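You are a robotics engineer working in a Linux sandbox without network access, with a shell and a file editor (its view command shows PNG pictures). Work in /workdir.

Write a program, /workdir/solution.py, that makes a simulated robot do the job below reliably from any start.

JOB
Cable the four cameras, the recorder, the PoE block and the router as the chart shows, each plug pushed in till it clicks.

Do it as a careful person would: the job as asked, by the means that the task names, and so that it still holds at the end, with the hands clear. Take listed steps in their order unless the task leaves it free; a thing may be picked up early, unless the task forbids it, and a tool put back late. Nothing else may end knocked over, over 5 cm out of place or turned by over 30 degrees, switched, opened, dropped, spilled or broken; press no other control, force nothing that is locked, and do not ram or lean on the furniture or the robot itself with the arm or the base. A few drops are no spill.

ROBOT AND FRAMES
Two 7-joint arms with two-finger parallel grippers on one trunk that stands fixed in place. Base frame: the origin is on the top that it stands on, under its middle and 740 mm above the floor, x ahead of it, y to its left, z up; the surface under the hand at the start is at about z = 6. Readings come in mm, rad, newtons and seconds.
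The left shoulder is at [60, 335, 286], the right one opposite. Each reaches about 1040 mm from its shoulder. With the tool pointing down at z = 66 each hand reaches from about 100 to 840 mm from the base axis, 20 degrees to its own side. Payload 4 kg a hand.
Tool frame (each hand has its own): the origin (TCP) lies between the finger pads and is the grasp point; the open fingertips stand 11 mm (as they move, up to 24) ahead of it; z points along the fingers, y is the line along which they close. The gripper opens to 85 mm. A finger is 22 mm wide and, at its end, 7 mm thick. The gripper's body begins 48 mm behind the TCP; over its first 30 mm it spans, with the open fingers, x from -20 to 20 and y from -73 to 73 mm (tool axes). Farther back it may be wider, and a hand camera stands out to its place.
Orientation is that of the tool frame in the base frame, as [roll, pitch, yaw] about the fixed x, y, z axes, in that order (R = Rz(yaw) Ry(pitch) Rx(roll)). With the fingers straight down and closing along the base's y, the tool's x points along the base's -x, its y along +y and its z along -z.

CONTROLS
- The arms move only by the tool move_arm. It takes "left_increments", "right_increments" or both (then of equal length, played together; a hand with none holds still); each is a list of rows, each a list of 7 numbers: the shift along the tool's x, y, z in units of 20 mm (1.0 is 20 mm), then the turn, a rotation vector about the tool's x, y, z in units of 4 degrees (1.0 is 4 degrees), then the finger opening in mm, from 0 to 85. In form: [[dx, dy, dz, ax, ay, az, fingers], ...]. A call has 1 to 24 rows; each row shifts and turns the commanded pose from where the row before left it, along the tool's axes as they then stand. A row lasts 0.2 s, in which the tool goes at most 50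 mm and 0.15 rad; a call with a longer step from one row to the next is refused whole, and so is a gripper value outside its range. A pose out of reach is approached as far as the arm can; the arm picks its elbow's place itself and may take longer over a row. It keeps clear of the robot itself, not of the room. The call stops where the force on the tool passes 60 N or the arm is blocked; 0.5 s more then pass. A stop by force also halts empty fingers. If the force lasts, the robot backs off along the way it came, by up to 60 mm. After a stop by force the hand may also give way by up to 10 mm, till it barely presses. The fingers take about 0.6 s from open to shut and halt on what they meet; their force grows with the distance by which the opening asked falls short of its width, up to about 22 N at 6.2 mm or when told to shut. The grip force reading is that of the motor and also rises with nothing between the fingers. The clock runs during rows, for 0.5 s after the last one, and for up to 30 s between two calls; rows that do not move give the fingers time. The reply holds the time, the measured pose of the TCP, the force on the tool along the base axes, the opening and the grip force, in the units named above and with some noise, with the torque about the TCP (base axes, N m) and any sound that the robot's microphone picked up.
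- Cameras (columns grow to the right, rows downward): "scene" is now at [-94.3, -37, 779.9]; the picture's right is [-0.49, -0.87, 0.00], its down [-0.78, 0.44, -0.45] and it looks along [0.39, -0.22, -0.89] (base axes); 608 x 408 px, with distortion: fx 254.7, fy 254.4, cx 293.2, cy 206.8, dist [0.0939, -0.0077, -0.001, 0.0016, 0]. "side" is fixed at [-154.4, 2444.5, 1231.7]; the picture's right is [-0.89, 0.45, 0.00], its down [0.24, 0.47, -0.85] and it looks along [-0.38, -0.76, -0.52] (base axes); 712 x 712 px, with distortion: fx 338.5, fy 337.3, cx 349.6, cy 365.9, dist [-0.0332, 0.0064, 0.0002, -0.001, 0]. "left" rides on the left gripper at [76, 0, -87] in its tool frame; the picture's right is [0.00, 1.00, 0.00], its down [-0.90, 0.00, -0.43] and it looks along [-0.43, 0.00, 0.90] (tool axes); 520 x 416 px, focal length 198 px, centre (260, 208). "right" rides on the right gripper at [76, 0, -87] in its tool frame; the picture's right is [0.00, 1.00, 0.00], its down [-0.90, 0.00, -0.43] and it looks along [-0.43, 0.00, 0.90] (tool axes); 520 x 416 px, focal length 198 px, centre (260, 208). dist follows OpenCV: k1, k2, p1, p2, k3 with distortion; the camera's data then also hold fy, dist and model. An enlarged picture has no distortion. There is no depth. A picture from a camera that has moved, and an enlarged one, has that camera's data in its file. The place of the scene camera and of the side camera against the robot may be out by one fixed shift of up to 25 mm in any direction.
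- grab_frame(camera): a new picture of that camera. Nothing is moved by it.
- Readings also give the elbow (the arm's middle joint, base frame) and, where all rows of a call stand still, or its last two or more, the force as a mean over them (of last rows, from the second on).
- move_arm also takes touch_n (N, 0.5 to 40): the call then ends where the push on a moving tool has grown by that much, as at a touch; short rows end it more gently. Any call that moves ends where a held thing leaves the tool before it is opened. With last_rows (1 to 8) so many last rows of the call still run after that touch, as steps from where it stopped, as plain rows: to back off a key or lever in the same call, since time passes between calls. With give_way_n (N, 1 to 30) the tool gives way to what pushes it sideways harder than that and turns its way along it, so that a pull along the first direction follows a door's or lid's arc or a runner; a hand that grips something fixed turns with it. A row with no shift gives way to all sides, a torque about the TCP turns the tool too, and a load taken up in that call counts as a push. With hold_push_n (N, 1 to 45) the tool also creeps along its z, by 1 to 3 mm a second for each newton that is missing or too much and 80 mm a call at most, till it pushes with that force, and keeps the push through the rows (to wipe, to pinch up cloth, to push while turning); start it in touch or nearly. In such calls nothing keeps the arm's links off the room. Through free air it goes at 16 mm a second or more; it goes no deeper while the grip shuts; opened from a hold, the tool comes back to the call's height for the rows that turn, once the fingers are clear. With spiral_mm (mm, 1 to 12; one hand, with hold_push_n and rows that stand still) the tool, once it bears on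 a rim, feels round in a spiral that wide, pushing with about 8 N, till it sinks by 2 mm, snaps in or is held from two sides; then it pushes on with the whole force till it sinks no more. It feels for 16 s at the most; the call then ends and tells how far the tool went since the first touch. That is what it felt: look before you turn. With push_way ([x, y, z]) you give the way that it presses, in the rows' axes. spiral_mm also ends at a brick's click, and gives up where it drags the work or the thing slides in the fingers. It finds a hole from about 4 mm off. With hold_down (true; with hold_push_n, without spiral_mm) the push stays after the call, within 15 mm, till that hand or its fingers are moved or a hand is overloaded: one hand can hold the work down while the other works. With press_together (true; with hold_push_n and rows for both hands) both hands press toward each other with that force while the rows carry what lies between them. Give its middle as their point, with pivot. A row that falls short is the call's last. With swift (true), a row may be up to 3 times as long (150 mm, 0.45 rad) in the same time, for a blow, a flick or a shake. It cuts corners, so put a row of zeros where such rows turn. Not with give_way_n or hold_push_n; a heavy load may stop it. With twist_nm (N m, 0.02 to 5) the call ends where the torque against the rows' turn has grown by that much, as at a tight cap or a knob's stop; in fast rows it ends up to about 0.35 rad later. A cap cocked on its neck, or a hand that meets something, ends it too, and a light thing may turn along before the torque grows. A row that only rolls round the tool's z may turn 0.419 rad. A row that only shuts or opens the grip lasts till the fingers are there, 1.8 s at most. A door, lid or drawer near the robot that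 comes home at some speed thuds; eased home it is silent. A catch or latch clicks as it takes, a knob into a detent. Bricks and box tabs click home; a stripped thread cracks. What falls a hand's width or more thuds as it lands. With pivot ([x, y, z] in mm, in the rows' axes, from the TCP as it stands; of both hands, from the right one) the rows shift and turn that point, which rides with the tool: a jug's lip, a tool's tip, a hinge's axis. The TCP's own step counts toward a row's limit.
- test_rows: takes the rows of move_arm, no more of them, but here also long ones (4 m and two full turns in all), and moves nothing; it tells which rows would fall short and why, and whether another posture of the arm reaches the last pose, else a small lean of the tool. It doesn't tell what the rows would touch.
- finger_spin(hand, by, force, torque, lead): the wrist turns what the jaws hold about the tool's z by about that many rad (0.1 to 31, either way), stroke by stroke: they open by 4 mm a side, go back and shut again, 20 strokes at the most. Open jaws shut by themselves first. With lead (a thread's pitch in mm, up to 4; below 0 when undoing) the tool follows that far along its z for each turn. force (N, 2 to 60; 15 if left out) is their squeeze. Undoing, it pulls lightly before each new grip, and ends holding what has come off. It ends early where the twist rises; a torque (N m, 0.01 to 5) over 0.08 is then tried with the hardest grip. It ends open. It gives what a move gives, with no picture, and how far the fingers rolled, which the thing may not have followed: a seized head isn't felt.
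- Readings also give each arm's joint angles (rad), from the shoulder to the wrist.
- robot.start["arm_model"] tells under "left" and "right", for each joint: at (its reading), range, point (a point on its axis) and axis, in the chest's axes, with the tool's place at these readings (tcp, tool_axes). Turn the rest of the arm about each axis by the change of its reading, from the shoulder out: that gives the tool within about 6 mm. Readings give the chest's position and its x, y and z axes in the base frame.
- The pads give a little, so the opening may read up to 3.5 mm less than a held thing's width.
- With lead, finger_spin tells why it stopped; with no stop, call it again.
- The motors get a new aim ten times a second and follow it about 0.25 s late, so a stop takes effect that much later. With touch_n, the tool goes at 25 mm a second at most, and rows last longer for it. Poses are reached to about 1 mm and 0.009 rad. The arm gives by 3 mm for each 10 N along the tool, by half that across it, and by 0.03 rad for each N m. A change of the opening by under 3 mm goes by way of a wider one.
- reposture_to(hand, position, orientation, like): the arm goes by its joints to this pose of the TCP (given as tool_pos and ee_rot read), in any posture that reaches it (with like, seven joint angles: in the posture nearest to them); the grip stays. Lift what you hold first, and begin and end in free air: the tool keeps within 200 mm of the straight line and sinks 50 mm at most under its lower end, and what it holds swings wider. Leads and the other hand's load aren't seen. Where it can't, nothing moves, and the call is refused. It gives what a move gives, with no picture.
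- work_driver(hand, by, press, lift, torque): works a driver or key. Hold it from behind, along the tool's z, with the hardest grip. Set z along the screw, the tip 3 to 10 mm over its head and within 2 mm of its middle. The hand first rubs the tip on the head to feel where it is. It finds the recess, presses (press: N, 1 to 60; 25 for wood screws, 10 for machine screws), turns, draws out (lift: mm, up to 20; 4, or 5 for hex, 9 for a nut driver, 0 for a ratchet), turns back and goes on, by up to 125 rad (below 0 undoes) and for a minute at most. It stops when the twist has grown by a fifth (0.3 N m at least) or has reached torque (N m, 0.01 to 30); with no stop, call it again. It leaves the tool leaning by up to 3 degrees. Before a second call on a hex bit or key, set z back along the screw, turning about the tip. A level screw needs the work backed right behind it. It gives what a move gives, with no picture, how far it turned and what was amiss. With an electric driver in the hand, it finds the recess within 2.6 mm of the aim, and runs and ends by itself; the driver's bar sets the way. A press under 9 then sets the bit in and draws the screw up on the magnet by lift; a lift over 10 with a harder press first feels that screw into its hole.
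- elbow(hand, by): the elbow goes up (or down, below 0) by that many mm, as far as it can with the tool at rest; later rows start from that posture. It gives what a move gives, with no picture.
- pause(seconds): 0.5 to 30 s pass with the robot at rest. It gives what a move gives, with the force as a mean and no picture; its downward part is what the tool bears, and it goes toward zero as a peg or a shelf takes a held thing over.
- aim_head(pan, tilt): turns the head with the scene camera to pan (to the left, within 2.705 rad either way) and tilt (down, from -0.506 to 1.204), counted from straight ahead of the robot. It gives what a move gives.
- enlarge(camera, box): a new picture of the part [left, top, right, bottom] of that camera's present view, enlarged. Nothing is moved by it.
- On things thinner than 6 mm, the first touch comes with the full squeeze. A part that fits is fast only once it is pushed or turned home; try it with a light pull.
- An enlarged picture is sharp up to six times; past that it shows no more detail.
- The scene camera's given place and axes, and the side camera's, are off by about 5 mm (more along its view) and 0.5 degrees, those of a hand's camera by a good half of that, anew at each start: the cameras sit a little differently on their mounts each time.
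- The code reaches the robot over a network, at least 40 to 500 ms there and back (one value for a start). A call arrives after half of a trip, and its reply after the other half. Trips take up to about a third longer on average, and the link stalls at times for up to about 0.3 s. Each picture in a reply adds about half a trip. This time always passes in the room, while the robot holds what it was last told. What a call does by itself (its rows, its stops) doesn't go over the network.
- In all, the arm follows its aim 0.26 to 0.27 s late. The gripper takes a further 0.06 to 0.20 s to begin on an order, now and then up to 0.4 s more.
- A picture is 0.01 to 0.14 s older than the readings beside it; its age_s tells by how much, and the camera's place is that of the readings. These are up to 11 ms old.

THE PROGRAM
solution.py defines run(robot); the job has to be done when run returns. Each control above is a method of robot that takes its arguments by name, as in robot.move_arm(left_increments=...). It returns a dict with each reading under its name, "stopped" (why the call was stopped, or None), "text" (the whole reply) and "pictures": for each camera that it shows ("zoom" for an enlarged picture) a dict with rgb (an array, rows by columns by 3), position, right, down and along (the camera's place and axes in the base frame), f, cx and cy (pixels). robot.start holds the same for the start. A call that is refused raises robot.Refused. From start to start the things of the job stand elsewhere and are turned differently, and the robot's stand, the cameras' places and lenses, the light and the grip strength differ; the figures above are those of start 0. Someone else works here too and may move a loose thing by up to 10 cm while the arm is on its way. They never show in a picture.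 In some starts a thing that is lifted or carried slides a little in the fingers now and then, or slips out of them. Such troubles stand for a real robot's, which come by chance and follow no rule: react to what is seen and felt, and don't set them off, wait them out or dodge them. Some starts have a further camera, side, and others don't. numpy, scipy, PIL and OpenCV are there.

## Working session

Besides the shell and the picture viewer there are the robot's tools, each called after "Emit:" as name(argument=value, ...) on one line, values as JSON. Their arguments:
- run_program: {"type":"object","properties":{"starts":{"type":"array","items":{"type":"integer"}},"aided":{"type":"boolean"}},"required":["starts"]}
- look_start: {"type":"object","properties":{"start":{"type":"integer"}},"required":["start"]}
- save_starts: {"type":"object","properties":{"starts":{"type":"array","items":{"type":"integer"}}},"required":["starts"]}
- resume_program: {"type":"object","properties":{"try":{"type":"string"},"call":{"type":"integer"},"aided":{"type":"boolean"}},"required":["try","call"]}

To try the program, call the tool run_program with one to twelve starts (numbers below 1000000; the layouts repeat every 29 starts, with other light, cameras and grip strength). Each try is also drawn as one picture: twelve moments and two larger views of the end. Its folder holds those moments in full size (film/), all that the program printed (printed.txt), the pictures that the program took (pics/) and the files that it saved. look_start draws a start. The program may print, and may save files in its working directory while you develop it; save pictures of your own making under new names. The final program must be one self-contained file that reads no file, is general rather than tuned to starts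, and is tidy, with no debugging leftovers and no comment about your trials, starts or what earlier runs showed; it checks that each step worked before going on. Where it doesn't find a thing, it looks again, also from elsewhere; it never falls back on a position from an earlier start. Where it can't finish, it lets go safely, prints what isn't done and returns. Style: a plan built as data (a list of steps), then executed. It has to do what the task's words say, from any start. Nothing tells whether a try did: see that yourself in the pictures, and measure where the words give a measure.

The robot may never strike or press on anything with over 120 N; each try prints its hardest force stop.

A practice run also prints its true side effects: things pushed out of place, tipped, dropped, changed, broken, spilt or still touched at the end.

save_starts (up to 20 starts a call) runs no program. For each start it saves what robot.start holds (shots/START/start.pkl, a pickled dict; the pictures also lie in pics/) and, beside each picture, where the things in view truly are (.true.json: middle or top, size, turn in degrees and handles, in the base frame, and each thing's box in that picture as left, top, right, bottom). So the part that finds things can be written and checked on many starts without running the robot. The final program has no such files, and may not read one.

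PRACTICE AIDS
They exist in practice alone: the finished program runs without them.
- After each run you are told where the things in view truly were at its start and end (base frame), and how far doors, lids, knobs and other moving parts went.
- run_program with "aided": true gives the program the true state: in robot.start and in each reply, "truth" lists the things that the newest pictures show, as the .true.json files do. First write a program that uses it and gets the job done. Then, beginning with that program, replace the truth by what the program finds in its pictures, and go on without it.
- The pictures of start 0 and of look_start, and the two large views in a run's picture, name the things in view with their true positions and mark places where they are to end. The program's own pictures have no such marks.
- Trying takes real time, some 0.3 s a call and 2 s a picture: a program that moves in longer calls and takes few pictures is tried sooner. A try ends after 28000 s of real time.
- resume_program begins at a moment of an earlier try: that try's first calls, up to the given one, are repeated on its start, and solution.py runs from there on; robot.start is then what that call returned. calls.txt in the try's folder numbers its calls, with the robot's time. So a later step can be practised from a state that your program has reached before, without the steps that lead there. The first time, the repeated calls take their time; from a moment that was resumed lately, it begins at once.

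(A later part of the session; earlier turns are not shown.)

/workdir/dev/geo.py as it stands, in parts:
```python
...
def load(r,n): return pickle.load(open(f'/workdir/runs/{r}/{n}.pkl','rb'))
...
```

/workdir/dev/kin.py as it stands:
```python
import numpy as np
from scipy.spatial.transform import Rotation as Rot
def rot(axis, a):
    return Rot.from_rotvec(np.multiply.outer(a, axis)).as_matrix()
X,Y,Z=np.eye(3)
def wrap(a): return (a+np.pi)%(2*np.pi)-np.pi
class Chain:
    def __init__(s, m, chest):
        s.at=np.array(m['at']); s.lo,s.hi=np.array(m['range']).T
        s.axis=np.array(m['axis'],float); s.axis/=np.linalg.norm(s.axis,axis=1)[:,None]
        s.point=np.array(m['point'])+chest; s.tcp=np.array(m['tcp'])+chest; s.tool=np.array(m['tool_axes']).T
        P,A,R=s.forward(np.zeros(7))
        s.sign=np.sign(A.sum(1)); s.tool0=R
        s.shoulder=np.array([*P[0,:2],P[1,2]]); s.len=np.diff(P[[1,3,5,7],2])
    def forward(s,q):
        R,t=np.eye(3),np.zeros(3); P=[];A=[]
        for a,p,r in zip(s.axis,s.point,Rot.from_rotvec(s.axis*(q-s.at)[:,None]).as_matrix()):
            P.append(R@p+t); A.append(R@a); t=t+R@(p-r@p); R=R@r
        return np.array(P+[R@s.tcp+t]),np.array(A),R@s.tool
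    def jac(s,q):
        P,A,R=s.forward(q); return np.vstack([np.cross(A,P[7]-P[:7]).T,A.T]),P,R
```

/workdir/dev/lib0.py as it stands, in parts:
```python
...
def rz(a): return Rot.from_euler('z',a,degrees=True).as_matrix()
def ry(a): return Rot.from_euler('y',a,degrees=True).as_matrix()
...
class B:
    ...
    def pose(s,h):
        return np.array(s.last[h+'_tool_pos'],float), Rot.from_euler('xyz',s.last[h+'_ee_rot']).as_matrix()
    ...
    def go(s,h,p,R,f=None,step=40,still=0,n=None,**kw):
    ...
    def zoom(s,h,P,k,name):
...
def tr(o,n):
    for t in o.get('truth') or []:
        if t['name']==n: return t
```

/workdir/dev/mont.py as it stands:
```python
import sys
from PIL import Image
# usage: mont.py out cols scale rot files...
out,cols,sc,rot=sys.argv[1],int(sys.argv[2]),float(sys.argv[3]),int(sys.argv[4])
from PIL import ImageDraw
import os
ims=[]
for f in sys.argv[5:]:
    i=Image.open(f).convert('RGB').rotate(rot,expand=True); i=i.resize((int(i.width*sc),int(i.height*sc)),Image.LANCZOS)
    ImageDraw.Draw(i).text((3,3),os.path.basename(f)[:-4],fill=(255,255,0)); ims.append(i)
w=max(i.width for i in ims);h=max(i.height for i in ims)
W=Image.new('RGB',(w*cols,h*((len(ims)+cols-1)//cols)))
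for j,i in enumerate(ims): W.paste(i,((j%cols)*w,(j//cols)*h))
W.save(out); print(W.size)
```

View /workdir/v/a.png

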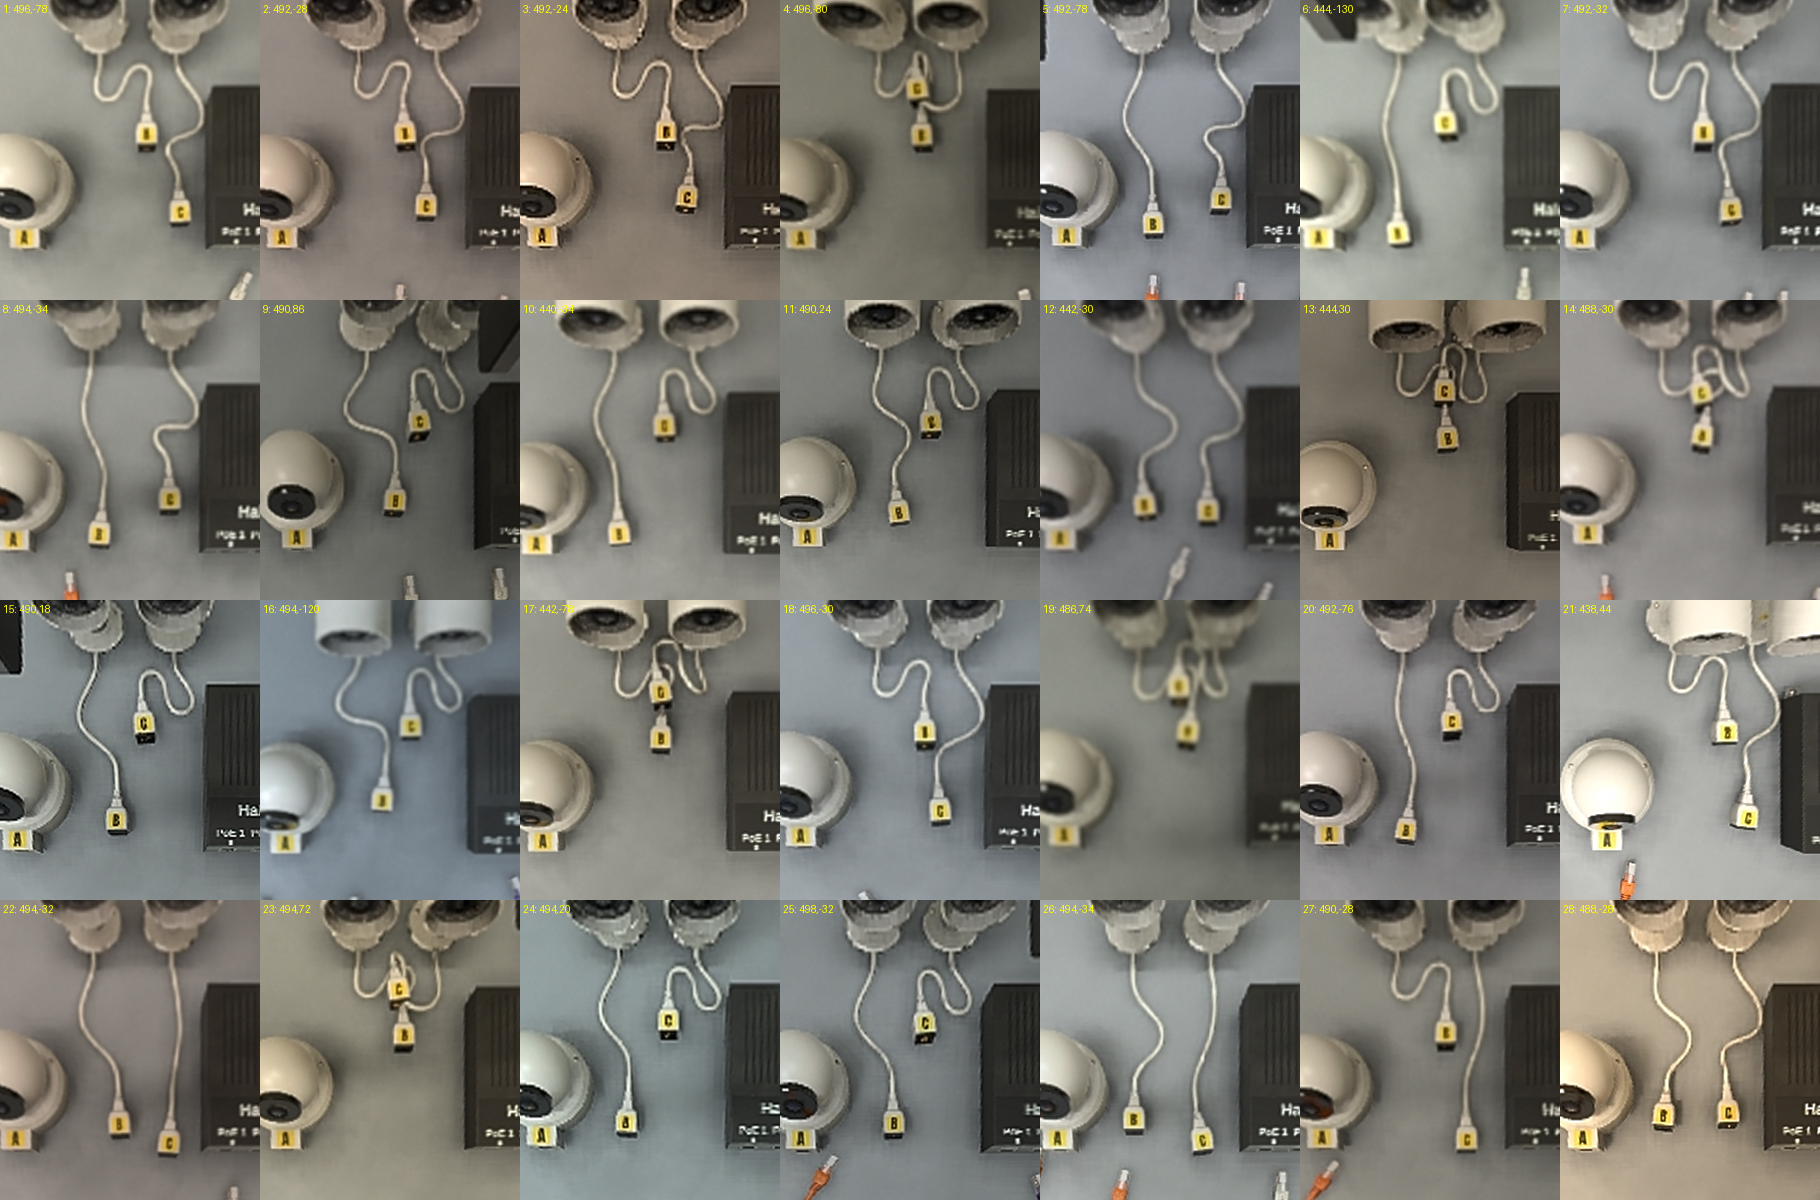

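```bash
cd /workdir/dev; cat >> kin.py <<'EOF'
    def postures(s,p,R,swivel,flip):
        l1,l2,l3=s.len; aim=np.array(p,float)
        for _ in range(3):
            w=aim-R[:,2]*l3-s.shoulder; d=np.linalg.norm(w); u=w/d
            c=(d*d-l1*l1-l2*l2)/(2*l1*l2)
            if abs(c)>1: return None
            up=Z-u*u[2]; up/=np.linalg.norm(up); out=rot(u,swivel)@up
            a=(d*d+l1*l1-l2*l2)/(2*d); e=(u*a+out*np.sqrt(l1*l1-a*a))/l1
            t=[np.arctan2(e[1],e[0]),np.arccos(e[2])]
            F=rot(Z,t[0])@rot(Y,t[1]); v=F.T@w
            t+=[np.arctan2(v[1],v[0]),np.arccos(c)]
            F=F@rot(Z,t[2])@rot(Y,t[3]); M=F.T@R@s.tool0.T
            t+=[np.arctan2(M[1,2],M[0,2]),np.arccos(np.clip(M[2,2],-1,1)),np.arctan2(M[2,1],-M[2,0])]
            if flip: t[4:]=t[4]+np.pi,-t[5],t[6]+np.pi
            q=wrap(np.array(t)*s.sign); aim=aim+p-s.forward(q)[0][7]
        return q
EOF
python3 - <<'EOF'
from kin import *
import pickle
np.set_printoptions(precision=0,suppress=True,linewidth=170)
s=pickle.load(open('../shots/0/start.pkl','rb'))
c=Chain(s['arm_model']['right'],np.array(s['chest position']))
DOWN=np.diag([-1.,1,-1]);ry=lambda a:rot(Y,np.radians(a)); rz=lambda a:rot(Z,np.radians(a))
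for p,pit in [([380,-560,30],0),([380,-335,30],0),([330,-335,30],0),([330,-335,200],0),([380,-150,30],0),([380,50,30],0),([300,200,30],0),([380,100,30],30),([380,-335,120],15),([300,-100,250],0)]:
    out=''
    for sw in(-30,-15,0):
        q=c.postures(np.array(p,float),ry(-pit)@DOWN,np.radians(sw),0)
        out+=' | %s elb %s'%(np.degrees(q[3:]),c.forward(q)[0][3][:2])
    print(p,pit,out)
EOF
```

```text
[380, -560, 30] 0  | [118. -51.  40. -96.] elb [ 355. -364.] | [ 117.  -31.   30. -115.] elb [ 309. -421.] | [ 116.    0.   26. -144.] elb [ 263. -483.]
[380, -335, 30] 0  | [ 131.  -60.   35. -118.] elb [ 296. -183.] | [ 131.  -41.   23. -137.] elb [ 290. -259.] | [ 130.   -0.   17. -179.] elb [ 287. -340.]
[330, -335, 30] 0  | [ 140.  -69.   32. -106.] elb [ 284. -182.] | [ 140.  -54.   18. -123.] elb [ 276. -259.] | [ 139.   -0.   10. -179.] elb [ 273. -340.]
[330, -335, 200] 0  | [ 127.  -26.   59. -142.] elb [ 115. -175.] | [ 127.  -14.   54. -158.] elb [  93. -248.] | [ 125.   -0.   51. -179.] elb [  84. -336.]
[380, -150, 30] 0  | [ 123.  -54.   38. -157.] elb [205. -79.] | [ 122.  -34.   27. -176.] elb [ 238. -146.] | [121.  -0.  23. 151.] elb [ 276. -216.]
[380, 50, 30] 0  | [ 97. -41.  49. 164.] elb [157. -17.] | [ 96. -23.  42. 149.] elb [205. -61.] | [ 96.  -0.  39. 130.] elb [ 257. -106.]
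[300, 200, 30] 0  | [ 77. -36.  58. 139.] elb [104.  23.] | [ 76. -19.  53. 128.] elb [153.  -1.] | [ 76.  -0.  51. 114.] elb [205. -25.]
[380, 100, 30] 30  | [105.  -6.  19. 115.] elb [45.  6.] | [104.  36.  22.  77.] elb [109. -19.] | [104.  60.  32.  58.] elb [176. -45.]
[380, -335, 120] 15  | [ 141.  -63.   33. -109.] elb [ 175. -178.] | [ 141.  -48.   20. -127.] elb [ 158. -255.] | [ 139.   -2.   13. -177.] elb [ 152. -338.]
[300, -100, 250] 0  | [112. -24.  69. 167.] elb [  16. -172.] | [112. -13.  65. 153.] elb [  51. -236.] | [110.  -0.  63. 136.] elb [ 102. -298.]
```

```bash
cd /workdir; cat dev/kin.py dev/lib0.py > dev/lib1.py; cat >> dev/lib1.py <<'EOF'
def show(o,c):
    for t in o.get('truth') or []:
        if c in t['name']: print('   ',t['name'],t['centre'],t.get('yaw'),t.get('tilt'),t.get('foot_top_z'),t.get('corners') or '')
class B1(B):
    def __init__(s,robot):
        B.__init__(s,robot); s.c={h:Chain(robot.start['arm_model'][h],np.array(robot.start['chest position'])) for h in('left','right')}
    def repo(s,h,p,R,sw,flip):
        q=s.c[h].postures(np.array(p,float),R,np.radians(sw),flip); t=time.time(); t0=s.last['time']
        try: s.last=s.r.reposture_to(hand=h,position=[float(x) for x in p],orientation=Rot.from_matrix(R).as_euler('xyz').tolist(),like=q.tolist())
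        except s.r.Refused as e: print('REFUSED',e); return
        print('repo',h,p,s.last[h+'_tool_pos'],np.round(q,2),s.last[h+'_joint angles'],'dt %.1f real %.1f'%(s.last['time']-t0,time.time()-t),s.last['stopped'])
    def snap(s,h,name):
        o=s.r.grab_frame(camera=h); z=o['pictures'][h]; pickle.dump(z,open(name+'.pkl','wb')); Image.fromarray(z['rgb']).save(name+'.png'); return o
    def pick(s,h,t,pit=0):
        hd=t['yaw']+90; R=rz(hd)@ry(-pit)@DOWN; a=rz(hd)@[1,0,0]
        g=np.array(t['centre'])-a*7.5; g[2]=5; p=g-R[:,2]*20; p[2]=24*np.cos(np.radians(pit))+11*abs(np.sin(np.radians(pit)))+.5
        s.go(h,p+[0,0,50],R,28); s.go(h,p+[0,0,8],R,28,still=1); s.go(h,p,R,28,step=4); s.go(h,s.pose(h)[0],R,0,still=3)
        return p,R
def labels(z,zz=20):
    a=z['rgb'].astype(float); m=((a[...,1]>1.7*a[...,2]+10)&(a[...,1]>.7*a[...,0])&(a[...,1]>70)).astype(np.uint8)
    m=cv2.morphologyEx(m,cv2.MORPH_CLOSE,np.ones((7,7)))
    n,L,st,ce=cv2.connectedComponentsWithStats(m); out=[]
    R=np.array([z['right'],z['down'],z['along']]).T
    for k in range(1,n):
        if st[k,4]>40:
            d=R@np.r_[(ce[k]+.5-[z['cx'],z['cy']])/z['f'],1]; out.append(z['position']+d*(zz-z['position'][2])/d[2])
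    return out
EOF
cat dev/lib1.py > solution.py; cat >> solution.py <<'EOF'
def run(robot):
    b=B1(robot); t0=time.time(); k=round(robot.start['left_tool_pos'][0])
    print('WALL',t0)
    if k in(435,450):
        h='right'; n='first red patch plug' if k==450 else 'first black patch plug'; col=n.split()[1]
        b.repo('right',[400,-250,250],DOWN,-20,1)
        b.repo('left',[330,150,160],rz(-100)@ry(-50)@DOWN,-20,0)
        t=tr(robot.start,n)
        p,R=b.pick(h,t)
        for zz in(80,140,220):
            b.go(h,[p[0],p[1],zz],R,step=15,still=3); show(b.zoom('left',[p[0]-50,p[1],90],4 if k==435 else 2.5,f'a{zz:03d}'),col)
        b.go(h,[330,-150,220],DOWN,step=20,still=5); show(b.zoom('left',[280,-150,90],2,f'b0'),col)
        b.go(h,[330,-150,140],DOWN,step=15,still=3); show(b.zoom('left',[280,-150,90],2,f'b1'),col)
        b.go(h,[345,-110,90],DOWN,step=15,still=3); show(b.zoom('left',[280,-150,90],2,f'b2'),col)
        b.go(h,[360,-60,36],DOWN,step=15,still=3); show(b.zoom('left',[280,-150,90],2,f'b3'),col)
    else:
        h='left'
        b.repo('right',[330,-250,200],rz(50)@ry(-30)@DOWN,-20,1)
        b.repo('left',[430,100,150],ry(-20)@DOWN,-20,1)
        z=b.zoom(h,[530,100,20],2.5,'a0'); L=[l for l in labels(z) if 450<l[0]<610 and l[1]<170]; print(L)
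        L.sort(key=lambda l:l[0]); l=L[0] if k==459 else L[-1]
        R=ry(-20)@DOWN; p=np.array([l[0]+3,l[1],9])-R[:,2]*18
        b.go(h,p+[-15,0,40],R,40,still=1); b.zoom(h,l,3,'a1'); b.zoom('right',l+[0,0,50],2,'a2')
        b.go(h,p,R,40,step=10); b.go(h,p,R,0,still=3); b.zoom(h,l,3,'a3')
        b.go(h,p+[0,0,8],R,step=10)
        for x in (460,430,410):
            b.go(h,[x,p[1],p[2]+8],R,step=10,still=3)
        b.go(h,[410,p[1],p[2]+1],R,step=10,still=1); z=b.zoom(h,[450,100,20],2,'a4'); print(labels(z))
        b.go(h,[410,p[1],p[2]+1],R,45,still=3); b.go(h,[400,p[1],p[2]+70],R,45,still=3)
        z=b.zoom(h,[480,100,20],2,'a5'); print(labels(z))
    print('WALL',time.time(),time.time()-t0)
EOF
```

```text
(no output)
```

Emit:
run_program(starts=[0,1,3,4], aided=true)

```text
start 0: the program ran to its end; ended at 53 s after 20 calls; force stops 0; side effects: rig black plug a is still touched; picture: runs/006_start0/film.png
truly, at the start (base frame, mm): white patch lead middle [246.0, 79.0, 3.0]; first white patch plug middle [341.0, 128.0, 5.0], turned -88.0 degrees; second white patch plug middle [344.0, 36.0, 5.0], turned -88.0 degrees; red patch lead middle [193.0, -157.0, 4.0]; first red patch plug middle [294.0, -128.0, 5.0], turned -100.0 degrees; second red patch plug middle [281.0, -215.0, 12.0], turned -98.0 degrees; orange patch lead middle [152.0, 144.0, 5.0]; first orange patch plug middle [245.0, 199.0, 5.0], turned -84.0 degrees; second orange patch plug middle [252.0, 105.0, 5.0], turned -85.0 degrees; black patch lead middle [238.0, -410.0, 3.0]; first black patch plug middle [343.0, -423.0, 5.0], turned -123.0 degrees; second black patch plug middle [294.0, -501.0, 5.0], turned -123.0 degrees; purple patch lead middle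 [226.0, -43.0, 3.0]; first purple patch plug middle [327.0, -11.0, 5.0], turned -98.0 degrees; second purple patch plug middle [314.0, -102.0, 5.0], turned -98.0 degrees; pink patch lead middle [221.0, -271.0, 3.0]
truly, at the end (base frame, mm): white patch lead middle [246.0, 79.0, 3.0]; first white patch plug middle [341.0, 128.0, 5.0], turned -88.0 degrees; second white patch plug middle [344.0, 36.0, 5.0], turned -88.0 degrees; red patch lead middle [193.0, -156.0, 4.0]; first red patch plug middle [294.0, -128.0, 5.0], turned -100.0 degrees; second red patch plug middle [281.0, -215.0, 11.0], turned -98.0 degrees; orange patch lead middle [152.0, 144.0, 5.0]; first orange patch plug middle [245.0, 199.0, 5.0], turned -84.0 degrees; second orange patch plug middle [252.0, 105.0, 5.0], turned -85.0 degrees; black patch lead middle [257.0, -131.0, 12.0]; first black patch plug middle [369.0, -60.0, 16.0], turned -90.0 degrees; second black patch plug middle [303.0, -264.0, 7.0], turned -137.0 degrees; purple patch lead middle [226.0, -43.0, 3.0]; first purple patch plug middle [327.0, -11.0, 5.0], turned -98.0 degrees; second purple patch plug middle [314.0, -102.0, 5.0], turned -98.0 degrees; pink patch lead middle [221.0, -271.0, 3.0]
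] None None None [[197.0, -400.0, 35.0], [274.0, -490.0, 13.0], [325.0, -411.0, 120.0], [217.0, -358.0, 77.0]]
    first black patch plug [342.0, -423.0, 120.0] -123.0 90 [115.0, 125.0] 
    second black patch plug [289.0, -504.0, 10.0] -143.0 81 [-2.0, 21.0] 
go right [ 336.7 -418.9  220. ] -> [ 335.9 -419.4  220.2] rot err 0.25 F [-0.3, -0.4, -0.1] open 13.4 21.4 t 37.7 None elb [132.7, -243.5, 690.8] []
    black patch lead [239.0, -391.0, 128.0] None None None [[195.0, -370.0, 113.0], [247.0, -459.0, 32.0], [325.0, -412.0, 201.0], [229.0, -351.0, 162.0]]
    first black patch plug [343.0, -424.0, 201.0] -123.0 91 [196.0, 206.0] 
    second black patch plug [258.0, -473.0, 19.0] 173.0 52 [-2.0, 39.0] 
go right [ 330 -150  220] -> [ 332.  -151.1  219. ] rot err 0.23 F [0.1, 0.7, 0.0] open 12.9 21.7 t 43.0 None elb [46.4, -132.8, 656.1] []
    black patch lead [230.0, -179.0, 129.0] None None None [[181.0, -182.0, 115.0], [264.0, -241.0, 33.0], [319.0, -151.0, 199.0], [204.0, -147.0, 163.0]]
    first black patch plug [340.0, -151.0, 199.0] -90.0 90 [194.0, 204.0] 
    second black patch plug [278.0, -249.0, 19.0] -160.0 50 [-2.0, 40.0] 
go right [ 330 -150  140] -> [ 329.5 -149.2  140.2] rot err 0.23 F [0.8, -0.1, 0.3] open 12.9 22.0 t 46.2 None elb [81.4, -99.7, 637.1] []
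    black patch lead [234.0, -185.0, 65.0] None None None [[187.0, -198.0, 37.0], [289.0, -258.0, 13.0], [316.0, -149.0, 121.0], [201.0, -147.0, 86.0]]
    first black patch plug [337.0, -149.0, 121.0] -90.0 90 [116.0, 126.0] 
    second black patch plug [308.0, -267.0, 10.0] -125.0 81 [-2.0, 21.0] 
go right [ 345 -110   90] -> [ 344.4 -109.7   89. ] rot err 0.34 F [0.9, -0.5, -1.0] open 12.9 21.4 t 49.2 None elb [106.7, -52.7, 598.6] []
    black patch lead [244.0, -160.0, 34.0] None None None [[195.0, -180.0, 16.0], [292.0, -251.0, 9.0], [331.0, -110.0, 69.0], [214.0, -116.0, 43.0]]
    first black patch plug [352.0, -110.0, 70.0] -90.0 90 [65.0, 75.0] 
    second black patch plug [310.0, -263.0, 7.0] -124.0 86 [-1.0, 16.0] 
go right [360 -60  36] -> [360.9 -60.2  35.3] rot err 0.25 F [1.2, 0.7, -0.1] open 12.9 22.4 t 52.2 None elb [125.7, -7.7, 549.3] []
    black patch lead [257.0, -131.0, 12.0] None None None [[215.0, -165.0, 13.0], [289.0, -248.0, 10.0], [348.0, -60.0, 15.0], [239.0, -77.0, 8.0]]
    first black patch plug [369.0, -60.0, 16.0] -90.0 90 [11.0, 21.0] 
    second black patch plug [303.0, -264.0, 7.0] -137.0 82 [-2.0, 15.0] 
WALL 1797876364.2343822 76.48100638389587

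start 1: the program ran to its end; ended at 54 s after 20 calls; force stops 0; side effects: rig red plug a is still touched; picture: runs/006_start1/film.png
truly, at the start (base frame, mm): white patch lead middle [265.0, -1.0, 6.0]; first white patch plug middle [370.0, -8.0, 5.0], turned -120.0 degrees; second white patch plug middle [325.0, -88.0, 5.0], turned -119.0 degrees; red patch lead middle [271.0, -231.0, 3.0]; first red patch plug middle [369.0, -188.0, 5.0], turned -93.0 degrees; second red patch plug middle [365.0, -280.0, 5.0], turned -92.0 degrees; orange patch lead middle [175.0, 131.0, 3.0]; first orange patch plug middle [280.0, 145.0, 5.0], turned -109.0 degrees; second orange patch plug middle [251.0, 57.0, 5.0], turned -108.0 degrees; black patch lead middle [286.0, -511.0, 3.0]; first black patch plug middle [387.0, -480.0, 5.0], turned -98.0 degrees; second black patch plug middle [374.0, -571.0, 5.0], turned -98.0 degrees; purple patch lead middle [262.0, -152.0, 5.0]; first purple patch plug middle [369.0, -147.0, 5.0], turned -113.0 degrees; second purple patch plug middle [331.0, -233.0, 5.0], turned -114.0 degrees; pink patch lead middle [206.0, -372.0, 3.0]
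truly, at the end (base frame, mm): white patch lead middle [265.0, -1.0, 6.0]; first white patch plug middle [370.0, -8.0, 5.0], turned -120.0 degrees; second white patch plug middle [325.0, -88.0, 5.0], turned -119.0 degrees; red patch lead middle [259.0, -131.0, 8.0]; first red patch plug middle [368.0, -60.0, 16.0], turned -89.0 degrees; second red patch plug middle [317.0, -255.0, 5.0], turned -132.0 degrees; orange patch lead middle [175.0, 131.0, 3.0]; first orange patch plug middle [280.0, 145.0, 5.0], turned -109.0 degrees; second orange patch plug middle [251.0, 57.0, 5.0], turned -108.0 degrees; black patch lead middle [286.0, -511.0, 3.0]; second black patch plug middle [374.0, -571.0, 5.0], turned -98.0 degrees; purple patch lead middle [253.0, -145.0, 5.0]; first purple patch plug middle [363.0, -150.0, 5.0], turned -117.0 degrees; second purple patch plug middle [310.0, -235.0, 5.0], turned -121.0 degrees; pink patch lead middle [206.0, -372.0, 3.0]; first pink patch plug middle [293.0, -309.0, 5.0], turned -80.0 degrees
.5] []
    red patch lead [282.0, -212.0, 50.0] None None None [[245.0, -217.0, 8.0], [345.0, -285.0, 8.0], [349.0, -187.0, 120.0], [240.0, -178.0, 58.0]]
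    first red patch plug [370.0, -187.0, 120.0] -92.0 90 [115.0, 125.0] 
    second red patch plug [363.0, -295.0, 8.0] -118.0 91 [0.0, 17.0] 
go right [ 361.5 -187.6  220. ] -> [ 361.3 -188.2  219.6] rot err 0.31 F [1.0, 0.2, -0.2] open 13.9 22.9 t 38.9 None elb [90.3, -208.8, 684.6] []
    red patch lead [286.0, -200.0, 103.0] None None None [[257.0, -191.0, 60.0], [333.0, -274.0, 17.0], [348.0, -187.0, 200.0], [251.0, -173.0, 111.0]]
    first red patch plug [369.0, -188.0, 200.0] -93.0 90 [195.0, 205.0] 
    second red patch plug [347.0, -288.0, 12.0] 147.0 75 [-1.0, 24.0] 
go right [ 330 -150  220] -> [ 329.8 -150.   220.2] rot err 0.40 F [0.6, -0.3, -0.2] open 13.9 22.2 t 42.3 None elb [69.1, -219.2, 691.5] []
    red patch lead [253.0, -171.0, 105.0] None None None [[223.0, -166.0, 63.0], [301.0, -245.0, 18.0], [316.0, -150.0, 201.0], [219.0, -144.0, 124.0]]
    first red patch plug [338.0, -150.0, 200.0] -89.0 90 [195.0, 205.0] 
    second red patch plug [316.0, -259.0, 12.0] 159.0 74 [-1.0, 25.0] 
go right [ 330 -150  140] -> [ 329.6 -149.4  139.8] rot err 0.37 F [0.2, 0.2, -0.6] open 13.9 22.7 t 46.0 None elb [104.4, -156.2, 667.3] []
    red patch lead [243.0, -171.0, 52.0] None None None [[199.0, -164.0, 19.0], [298.0, -246.0, 7.0], [316.0, -150.0, 120.0], [202.0, -137.0, 66.0]]
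    first red patch plug [338.0, -150.0, 120.0] -90.0 90 [115.0, 125.0] 
    second red patch plug [315.0, -259.0, 8.0] -117.0 93 [-1.0, 18.0] 
go right [ 345 -110   90] -> [ 345.  -110.2   89.3] rot err 0.34 F [-0.9, -0.8, -0.4] open 13.9 22.7 t 49.4 None elb [132.4, -100.0, 629.7] []
    red patch lead [249.0, -154.0, 30.0] None None None [[204.0, -169.0, 6.0], [298.0, -246.0, 7.0], [331.0, -110.0, 70.0], [215.0, -109.0, 42.0]]
    first red patch plug [353.0, -110.0, 70.0] -90.0 90 [64.0, 75.0] 
    second red patch plug [315.0, -259.0, 8.0] -126.0 93 [-1.0, 17.0] 
go right [360 -60  36] -> [360.3 -60.2  36.2] rot err 0.43 F [0.1, -0.2, 0.2] open 13.9 23.0 t 52.8 None elb [159.4, -51.6, 585.4] []
    red patch lead [259.0, -131.0, 8.0] None None None [[219.0, -166.0, 3.0], [301.0, -241.0, 5.0], [346.0, -60.0, 17.0], [238.0, -78.0, 10.0]]
    first red patch plug [368.0, -60.0, 16.0] -89.0 89 [11.0, 22.0] 
    second red patch plug [317.0, -255.0, 5.0] -132.0 90 [0.0, 10.0] 
WALL 1797876361.6049619 73.7849805355072

start 3: the program ran to its end; ended at 45 s after 18 calls; force stops 0; side effects: none; picture: runs/006_start3/film.png
truly, at the start (base frame, mm): white patch lead middle [233.0, -32.0, 3.0]; first white patch plug middle [315.0, 36.0, 5.0], turned -76.0 degrees; second white patch plug middle [337.0, -53.0, 5.0], turned -76.0 degrees; red patch lead middle [154.0, -125.0, 7.0]; first red patch plug middle [227.0, -50.0, 7.0], turned -71.0 degrees; second red patch plug middle [261.0, -133.0, 5.0], turned -70.0 degrees; orange patch lead middle [228.0, 108.0, 3.0]; first orange patch plug middle [311.0, 174.0, 5.0], turned -77.0 degrees; second orange patch plug middle [331.0, 84.0, 5.0], turned -77.0 degrees; black patch lead middle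 [245.0, -395.0, 3.0]; first black patch plug middle [351.0, -407.0, 5.0], turned -122.0 degrees; second black patch plug middle [302.0, -485.0, 5.0], turned -122.0 degrees; purple patch lead middle [237.0, -57.0, 5.0]; first purple patch plug middle [341.0, -16.0, 5.0], turned -94.0 degrees; second purple patch plug middle [322.0, -128.0, 5.0], turned -104.0 degrees; pink patch lead middle [269.0, -260.0, 3.0]
truly, at the end (base frame, mm): white patch lead middle [233.0, -32.0, 3.0]; first white patch plug middle [315.0, 36.0, 5.0], turned -76.0 degrees; second white patch plug middle [337.0, -53.0, 5.0], turned -76.0 degrees; red patch lead middle [154.0, -125.0, 7.0]; first red patch plug middle [227.0, -50.0, 7.0], turned -71.0 degrees; second red patch plug middle [261.0, -133.0, 5.0], turned -70.0 degrees; orange patch lead middle [228.0, 108.0, 3.0]; first orange patch plug middle [311.0, 174.0, 5.0], turned -77.0 degrees; second orange patch plug middle [331.0, 84.0, 5.0], turned -77.0 degrees; black patch lead middle [245.0, -395.0, 3.0]; purple patch lead middle [237.0, -57.0, 5.0]; first purple patch plug middle [341.0, -16.0, 5.0], turned -94.0 degrees; second purple patch plug middle [322.0, -128.0, 5.0], turned -104.0 degrees; pink patch lead middle [269.0, -260.0, 3.0]; first pink patch plug middle [355.0, -197.0, 5.0], turned -79.0 degrees; second pink patch plug middle [372.0, -288.0, 5.0], turned -79.0 degrees
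WALL 1797876288.13609
repo right [330, -250, 200] [330.0, -249.9, 200.3] [ 1.59  0.27  2.16  2.53  2.17 -0.97  2.1 ] [1.573, 0.284, 2.149, 2.525, 2.171, -0.984, 2.115] dt 11.2 real 8.7 None
repo left [430, 100, 150] [430.7, 100.0, 150.1] [ 0.15  0.47 -0.76  2.06 -2.17 -0.71 -1.57] [0.176, 0.463, -0.724, 2.065, -2.182, -0.696, -1.559] dt 12.8 real 10.6 None
[array([464.52078012, 118.38757612,  20.        ]), array([529.66971835, 139.69122776,  20.        ])]
go left [511.5 139.7  65.9] -> [510.  140.3  64.4] rot err 0.35 F [0.0, 0.2, 0.3] open 40.6 0.1 t 26.3 None elb [325.0, 304.0, 611.2] []
go left [526.5 139.7  25.9] -> [526.5 138.2  28.3] rot err 0.30 F [-2.5, 0.9, 5.7] open 41.5 0.6 t 29.2 None elb [349.8, 288.2, 587.5] []
go left [526.5 139.7  25.9] -> [527.4 135.9  30.1] rot err 0.83 F [-0.8, -4.2, 10.3] open 21.0 29.2 t 30.8 None elb [348.9, 286.4, 588.6] []
go left [526.5 139.7  33.9] -> [526.5 142.4  30.7] rot err 0.25 F [0.4, -2.5, 4.0] open 21.0 28.9 t 32.3 None elb [350.4, 289.1, 589.2] []
go left [460.  139.7  33.9] -> [459.  141.6  32.4] rot err 0.76 F [0.9, 0.3, 0.0] open 21.0 28.8 t 35.0 None elb [318.8, 264.9, 609.3] []
go left [430.  139.7  33.9] -> [431.3 139.   34.6] rot err 0.46 F [3.2, 0.1, 0.2] open 21.0 28.8 t 37.0 None elb [310.6, 256.4, 614.9] []
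go left [410.  139.7  33.9] -> [420.5 142.3  35.1] rot err 1.59 F [18.4, 3.0, 0.6] open 21.0 28.6 t 38.9 None elb [307.8, 252.2, 616.8] []
go left [410.  139.7  26.9] -> [416.6 140.5  30.4] rot err 1.33 F [26.9, 4.8, 2.7] open 21.0 29.3 t 40.3 None elb [313.0, 248.9, 611.7] []
[array([424.80614586, 142.17504624,  20.        ]), array([439.39049072, 105.23777217,  20.        ])]
go left [410.  139.7  26.9] -> [393.1 135.   24.1] rot err 2.69 F [1.5, -1.6, 5.6] open 45.4 0.9 t 42.4 None elb [310.3, 245.4, 613.8] []
go left [400.  139.7  95.9] -> [398.1 140.8  91.9] rot err 0.20 F [-0.9, 0.5, -0.5] open 45.4 0.0 t 44.2 None elb [262.3, 296.9, 654.9] []
[array([439.36280792, 106.70462638,  20.        ]), array([443.41339021, 178.96902712,  20.        ]), array([703.40637069, 100.68248732,  20.        ]), array([703.18811323, 196.00588213,  20.        ])]
WALL 1797876352.4517329 64.31564354896545

start 4: the program ran to its end; ended at 43 s after 18 calls; force stops 0; side effects: rig cam b socket is still touched; picture: runs/006_start4/film.png
truly, at the start (base frame, mm): white patch lead middle [198.0, -84.0, 5.0]; first white patch plug middle [265.0, -7.0, 5.0], turned -67.0 degrees; second white patch plug middle [301.0, -70.0, 5.0], turned -58.0 degrees; red patch lead middle [267.0, -213.0, 3.0]; first red patch plug middle [372.0, -193.0, 5.0], turned -105.0 degrees; second red patch plug middle [349.0, -282.0, 5.0], turned -105.0 degrees; orange patch lead middle [149.0, 90.0, 3.0]; first orange patch plug middle [249.0, 125.0, 5.0], turned -97.0 degrees; second orange patch plug middle [239.0, 34.0, 5.0], turned -96.0 degrees; black patch lead middle [202.0, -536.0, 3.0]; first black patch plug middle [278.0, -461.0, 5.0], turned -71.0 degrees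; second black patch plug middle [308.0, -548.0, 5.0], turned -71.0 degrees; purple patch lead middle [267.0, -84.0, 3.0]; first purple patch plug middle [352.0, -18.0, 5.0], turned -78.0 degrees; second purple patch plug middle [369.0, -110.0, 5.0], turned -77.0 degrees; pink patch lead middle [223.0, -410.0, 3.0]
truly, at the end (base frame, mm): white patch lead middle [198.0, -84.0, 5.0]; first white patch plug middle [265.0, -7.0, 5.0], turned -67.0 degrees; second white patch plug middle [301.0, -70.0, 5.0], turned -58.0 degrees; red patch lead middle [267.0, -213.0, 3.0]; first red patch plug middle [372.0, -193.0, 5.0], turned -105.0 degrees; second red patch plug middle [349.0, -282.0, 5.0], turned -105.0 degrees; orange patch lead middle [149.0, 90.0, 3.0]; first orange patch plug middle [249.0, 125.0, 5.0], turned -97.0 degrees; second orange patch plug middle [239.0, 34.0, 5.0], turned -96.0 degrees; black patch lead middle [202.0, -536.0, 3.0]; first black patch plug middle [278.0, -461.0, 5.0], turned -71.0 degrees; purple patch lead middle [267.0, -84.0, 3.0]; first purple patch plug middle [352.0, -18.0, 5.0], turned -78.0 degrees; second purple patch plug middle [369.0, -110.0, 5.0], turned -77.0 degrees; pink patch lead middle [223.0, -410.0, 3.0]; first pink patch plug middle [288.0, -326.0, 5.0], turned -63.0 degrees
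WALL 1797876287.870662
repo right [330, -250, 200] [329.9, -250.1, 199.4] [ 1.59  0.27  2.16  2.53  2.17 -0.97  2.1 ] [1.574, 0.278, 2.147, 2.527, 2.169, -0.976, 2.11] dt 14.1 real 10.6 None
repo left [430, 100, 150] [430.1, 99.6, 149.3] [ 0.15  0.47 -0.76  2.06 -2.17 -0.71 -1.57] [0.169, 0.466, -0.731, 2.063, -2.185, -0.698, -1.559] dt 11.9 real 10.1 None
[array([530.85597335,  89.86210842,  20.        ]), array([577.79908014,  94.27775724,  20.        ])]
go left [512.7  89.9  65.9] -> [513.1  90.9  67.1] rot err 0.12 F [0.3, 0.0, 1.1] open 40.4 0.0 t 27.6 None elb [331.7, 272.3, 601.2] []
go left [527.7  89.9  25.9] -> [527.2  88.5  25.2] rot err 0.16 F [-0.6, -0.7, 0.5] open 40.4 0.0 t 29.8 None elb [357.8, 256.8, 573.2] []
go left [527.7  89.9  25.9] -> [527.7  89.6  26.7] rot err 0.13 F [0.1, 0.2, 1.0] open 21.2 30.3 t 31.2 None elb [357.1, 257.6, 572.5] []
go left [527.7  89.9  33.9] -> [527.5  91.1  33.2] rot err 0.16 F [0.1, 0.1, -1.0] open 21.2 30.3 t 32.2 None elb [355.4, 263.5, 579.9] []
go left [460.   89.9  33.9] -> [472.8  89.   37.3] rot err 1.74 F [22.0, -4.0, -3.2] open 21.2 30.7 t 34.8 None elb [321.8, 234.1, 599.0] []
go left [430.   89.9  33.9] -> [420.3  90.3  35. ] rot err 0.64 F [4.7, -0.2, 3.7] open 17.1 30.6 t 37.0 None elb [306.0, 225.3, 610.1] []
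go left [410.   89.9  33.9] -> [413.3  91.8  34.3] rot err 0.59 F [9.9, 1.6, 4.8] open 17.1 30.6 t 38.6 None elb [301.9, 217.6, 611.7] []
go left [410.   89.9  26.9] -> [412.7  91.4  34. ] rot err 1.19 F [11.1, 5.4, 17.6] open 17.1 30.6 t 39.6 None elb [301.3, 215.8, 612.4] []
[array([436.6610221 ,  89.99638442,  20.        ]), array([569.15334185, 100.20587711,  20.        ])]
go left [410.   89.9  26.9] -> [414.3  87.5  25. ] rot err 0.81 F [19.8, 2.9, 9.7] open 46.6 0.0 t 41.2 None elb [307.4, 215.5, 606.3] []
go left [400.   89.9  95.9] -> [409.9 102.   85.1] rot err 3.27 F [39.6, 12.1, -15.7] open 42.1 0.1 t 42.8 None elb [281.7, 265.6, 638.1] []
[array([436.50031083, 210.97544774,  20.        ]), array([525.87170757,  84.83007162,  20.        ]), array([563.25765265, 100.92499827,  20.        ]), array([703.62295278, 142.91799787,  20.        ]), array([704.58648064,  47.72241363,  20.        ])]
WALL 1797876355.8185372 67.94787573814392
```

```bash
cd /workdir/runs; for d in $(ls -d *_start* | tail -4); do echo == $d; grep -v '^go.*None elb.*\[\]$' $d/printed.txt | cut -c1-260; done
```

```text
== 006_start0
WALL 1797876287.7533762
repo right [400, -250, 250] [399.9, -249.7, 250.0] [ 1.19  0.29  1.22  1.9   2.85 -1.16  0.13] [1.171, 0.274, 1.183, 1.899, 2.861, -1.154, 0.119] dt 11.0 real 9.9 None
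repo left [330, 150, 160] [330.0, 150.0, 160.2] [-0.63  0.61 -0.62  2.26 -0.76  0.77 -0.67] [-0.606, 0.595, -0.588, 2.257, -0.782, 0.782, -0.654] dt 10.1 real 8.9 None
    black patch lead [239.0, -409.0, 25.0] None None None [[186.0, -410.0, 5.0], [275.0, -491.0, 7.0], [325.0, -413.0, 59.0], [222.0, -357.0, 33.0]]
    first black patch plug [342.0, -424.0, 59.0] -123.0 90 [54.0, 64.0] 
    second black patch plug [292.0, -504.0, 7.0] -126.0 91 [0.0, 14.0] 
    black patch lead [244.0, -405.0, 63.0] None None None [[197.0, -400.0, 35.0], [274.0, -490.0, 13.0], [325.0, -411.0, 120.0], [217.0, -358.0, 77.0]]
    first black patch plug [342.0, -423.0, 120.0] -123.0 90 [115.0, 125.0] 
    second black patch plug [289.0, -504.0, 10.0] -143.0 81 [-2.0, 21.0] 
    black patch lead [239.0, -391.0, 128.0] None None None [[195.0, -370.0, 113.0], [247.0, -459.0, 32.0], [325.0, -412.0, 201.0], [229.0, -351.0, 162.0]]
    first black patch plug [343.0, -424.0, 201.0] -123.0 91 [196.0, 206.0] 
    second black patch plug [258.0, -473.0, 19.0] 173.0 52 [-2.0, 39.0] 
    black patch lead [230.0, -179.0, 129.0] None None None [[181.0, -182.0, 115.0], [264.0, -241.0, 33.0], [319.0, -151.0, 199.0], [204.0, -147.0, 163.0]]
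    first black patch plug [340.0, -151.0, 199.0] -90.0 90 [194.0, 204.0] 
    second black patch plug [278.0, -249.0, 19.0] -160.0 50 [-2.0, 40.0] 
    black patch lead [234.0, -185.0, 65.0] None None None [[187.0, -198.0, 37.0], [289.0, -258.0, 13.0], [316.0, -149.0, 121.0], [201.0, -147.0, 86.0]]
    first black patch plug [337.0, -149.0, 121.0] -90.0 90 [116.0, 126.0] 
    second black patch plug [308.0, -267.0, 10.0] -125.0 81 [-2.0, 21.0] 
    black patch lead [244.0, -160.0, 34.0] None None None [[195.0, -180.0, 16.0], [292.0, -251.0, 9.0], [331.0, -110.0, 69.0], [214.0, -116.0, 43.0]]
    first black patch plug [352.0, -110.0, 70.0] -90.0 90 [65.0, 75.0] 
    second black patch plug [310.0, -263.0, 7.0] -124.0 86 [-1.0, 16.0] 
    black patch lead [257.0, -131.0, 12.0] None None None [[215.0, -165.0, 13.0], [289.0, -248.0, 10.0], [348.0, -60.0, 15.0], [239.0, -77.0, 8.0]]
    first black patch plug [369.0, -60.0, 16.0] -90.0 90 [11.0, 21.0] 
    second black patch plug [303.0, -264.0, 7.0] -137.0 82 [-2.0, 15.0] 
WALL 1797876364.2343822 76.48100638389587
== 006_start1
WALL 1797876287.8199818
repo right [400, -250, 250] [400.0, -250.3, 249.7] [ 1.19  0.29  1.22  1.9   2.85 -1.16  0.13] [1.175, 0.272, 1.183, 1.902, 2.868, -1.147, 0.106] dt 13.0 real 10.2 None
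repo left [330, 150, 160] [329.9, 149.7, 159.8] [-0.63  0.61 -0.62  2.26 -0.76  0.77 -0.67] [-0.611, 0.597, -0.593, 2.26, -0.784, 0.778, -0.651] dt 9.9 real 9.2 None
    red patch lead [274.0, -227.0, 23.0] None None None [[228.0, -255.0, 3.0], [345.0, -280.0, 6.0], [348.0, -187.0, 61.0], [235.0, -189.0, 24.0]]
    first red patch plug [369.0, -188.0, 60.0] -93.0 90 [55.0, 66.0] 
    second red patch plug [366.0, -282.0, 6.0] -94.0 90 [0.0, 13.0] 
    red patch lead [282.0, -212.0, 50.0] None None None [[245.0, -217.0, 8.0], [345.0, -285.0, 8.0], [349.0, -187.0, 120.0], [240.0, -178.0, 58.0]]
    first red patch plug [370.0, -187.0, 120.0] -92.0 90 [115.0, 125.0] 
    second red patch plug [363.0, -295.0, 8.0] -118.0 91 [0.0, 17.0] 
    red patch lead [286.0, -200.0, 103.0] None None None [[257.0, -191.0, 60.0], [333.0, -274.0, 17.0], [348.0, -187.0, 200.0], [251.0, -173.0, 111.0]]
    first red patch plug [369.0, -188.0, 200.0] -93.0 90 [195.0, 205.0] 
    second red patch plug [347.0, -288.0, 12.0] 147.0 75 [-1.0, 24.0] 
    red patch lead [253.0, -171.0, 105.0] None None None [[223.0, -166.0, 63.0], [301.0, -245.0, 18.0], [316.0, -150.0, 201.0], [219.0, -144.0, 124.0]]
    first red patch plug [338.0, -150.0, 200.0] -89.0 90 [195.0, 205.0] 
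    second red patch plug [316.0, -259.0, 12.0] 159.0 74 [-1.0, 25.0] 
    red patch lead [243.0, -171.0, 52.0] None None None [[199.0, -164.0, 19.0], [298.0, -246.0, 7.0], [316.0, -150.0, 120.0], [202.0, -137.0, 66.0]]
    first red patch plug [338.0, -150.0, 120.0] -90.0 90 [115.0, 125.0] 
    second red patch plug [315.0, -259.0, 8.0] -117.0 93 [-1.0, 18.0] 
    red patch lead [249.0, -154.0, 30.0] None None None [[204.0, -169.0, 6.0], [298.0, -246.0, 7.0], [331.0, -110.0, 70.0], [215.0, -109.0, 42.0]]
    first red patch plug [353.0, -110.0, 70.0] -90.0 90 [64.0, 75.0] 
    second red patch plug [315.0, -259.0, 8.0] -126.0 93 [-1.0, 17.0] 
    red patch lead [259.0, -131.0, 8.0] None None None [[219.0, -166.0, 3.0], [301.0, -241.0, 5.0], [346.0, -60.0, 17.0], [238.0, -78.0, 10.0]]
    first red patch plug [368.0, -60.0, 16.0] -89.0 89 [11.0, 22.0] 
    second red patch plug [317.0, -255.0, 5.0] -132.0 90 [0.0, 10.0] 
WALL 1797876361.6049619 73.7849805355072
== 006_start3
WALL 1797876288.13609
repo right [330, -250, 200] [330.0, -249.9, 200.3] [ 1.59  0.27  2.16  2.53  2.17 -0.97  2.1 ] [1.573, 0.284, 2.149, 2.525, 2.171, -0.984, 2.115] dt 11.2 real 8.7 None
repo left [430, 100, 150] [430.7, 100.0, 150.1] [ 0.15  0.47 -0.76  2.06 -2.17 -0.71 -1.57] [0.176, 0.463, -0.724, 2.065, -2.182, -0.696, -1.559] dt 12.8 real 10.6 None
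[array([464.52078012, 118.38757612,  20.        ]), array([529.66971835, 139.69122776,  20.        ])]
[array([424.80614586, 142.17504624,  20.        ]), array([439.39049072, 105.23777217,  20.        ])]
[array([439.36280792, 106.70462638,  20.        ]), array([443.41339021, 178.96902712,  20.        ]), array([703.40637069, 100.68248732,  20.        ]), array([703.18811323, 196.00588213,  20.        ])]
WALL 1797876352.4517329 64.31564354896545
== 006_start4
WALL 1797876287.870662
repo right [330, -250, 200] [329.9, -250.1, 199.4] [ 1.59  0.27  2.16  2.53  2.17 -0.97  2.1 ] [1.574, 0.278, 2.147, 2.527, 2.169, -0.976, 2.11] dt 14.1 real 10.6 None
repo left [430, 100, 150] [430.1, 99.6, 149.3] [ 0.15  0.47 -0.76  2.06 -2.17 -0.71 -1.57] [0.169, 0.466, -0.731, 2.063, -2.185, -0.698, -1.559] dt 11.9 real 10.1 None
[array([530.85597335,  89.86210842,  20.        ]), array([577.79908014,  94.27775724,  20.        ])]
[array([436.6610221 ,  89.99638442,  20.        ]), array([569.15334185, 100.20587711,  20.        ])]
[array([436.50031083, 210.97544774,  20.        ]), array([525.87170757,  84.83007162,  20.        ]), array([563.25765265, 100.92499827,  20.        ]), array([703.62295278, 142.91799787,  20.        ]), array([704.58648064,  47.72241363,  20.        ])]
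WALL 1797876355.8185372 67.94787573814392
```

```bash
cd /workdir/runs; python3 ../dev/mont.py ../v/a.png 6 0.62 180 006_start3/a[0-5].png 006_start4/a[0-5].png 006_start1/a080.png 006_start1/a220.png 006_start1/b?.png
```

```text
(1932, 771)
```

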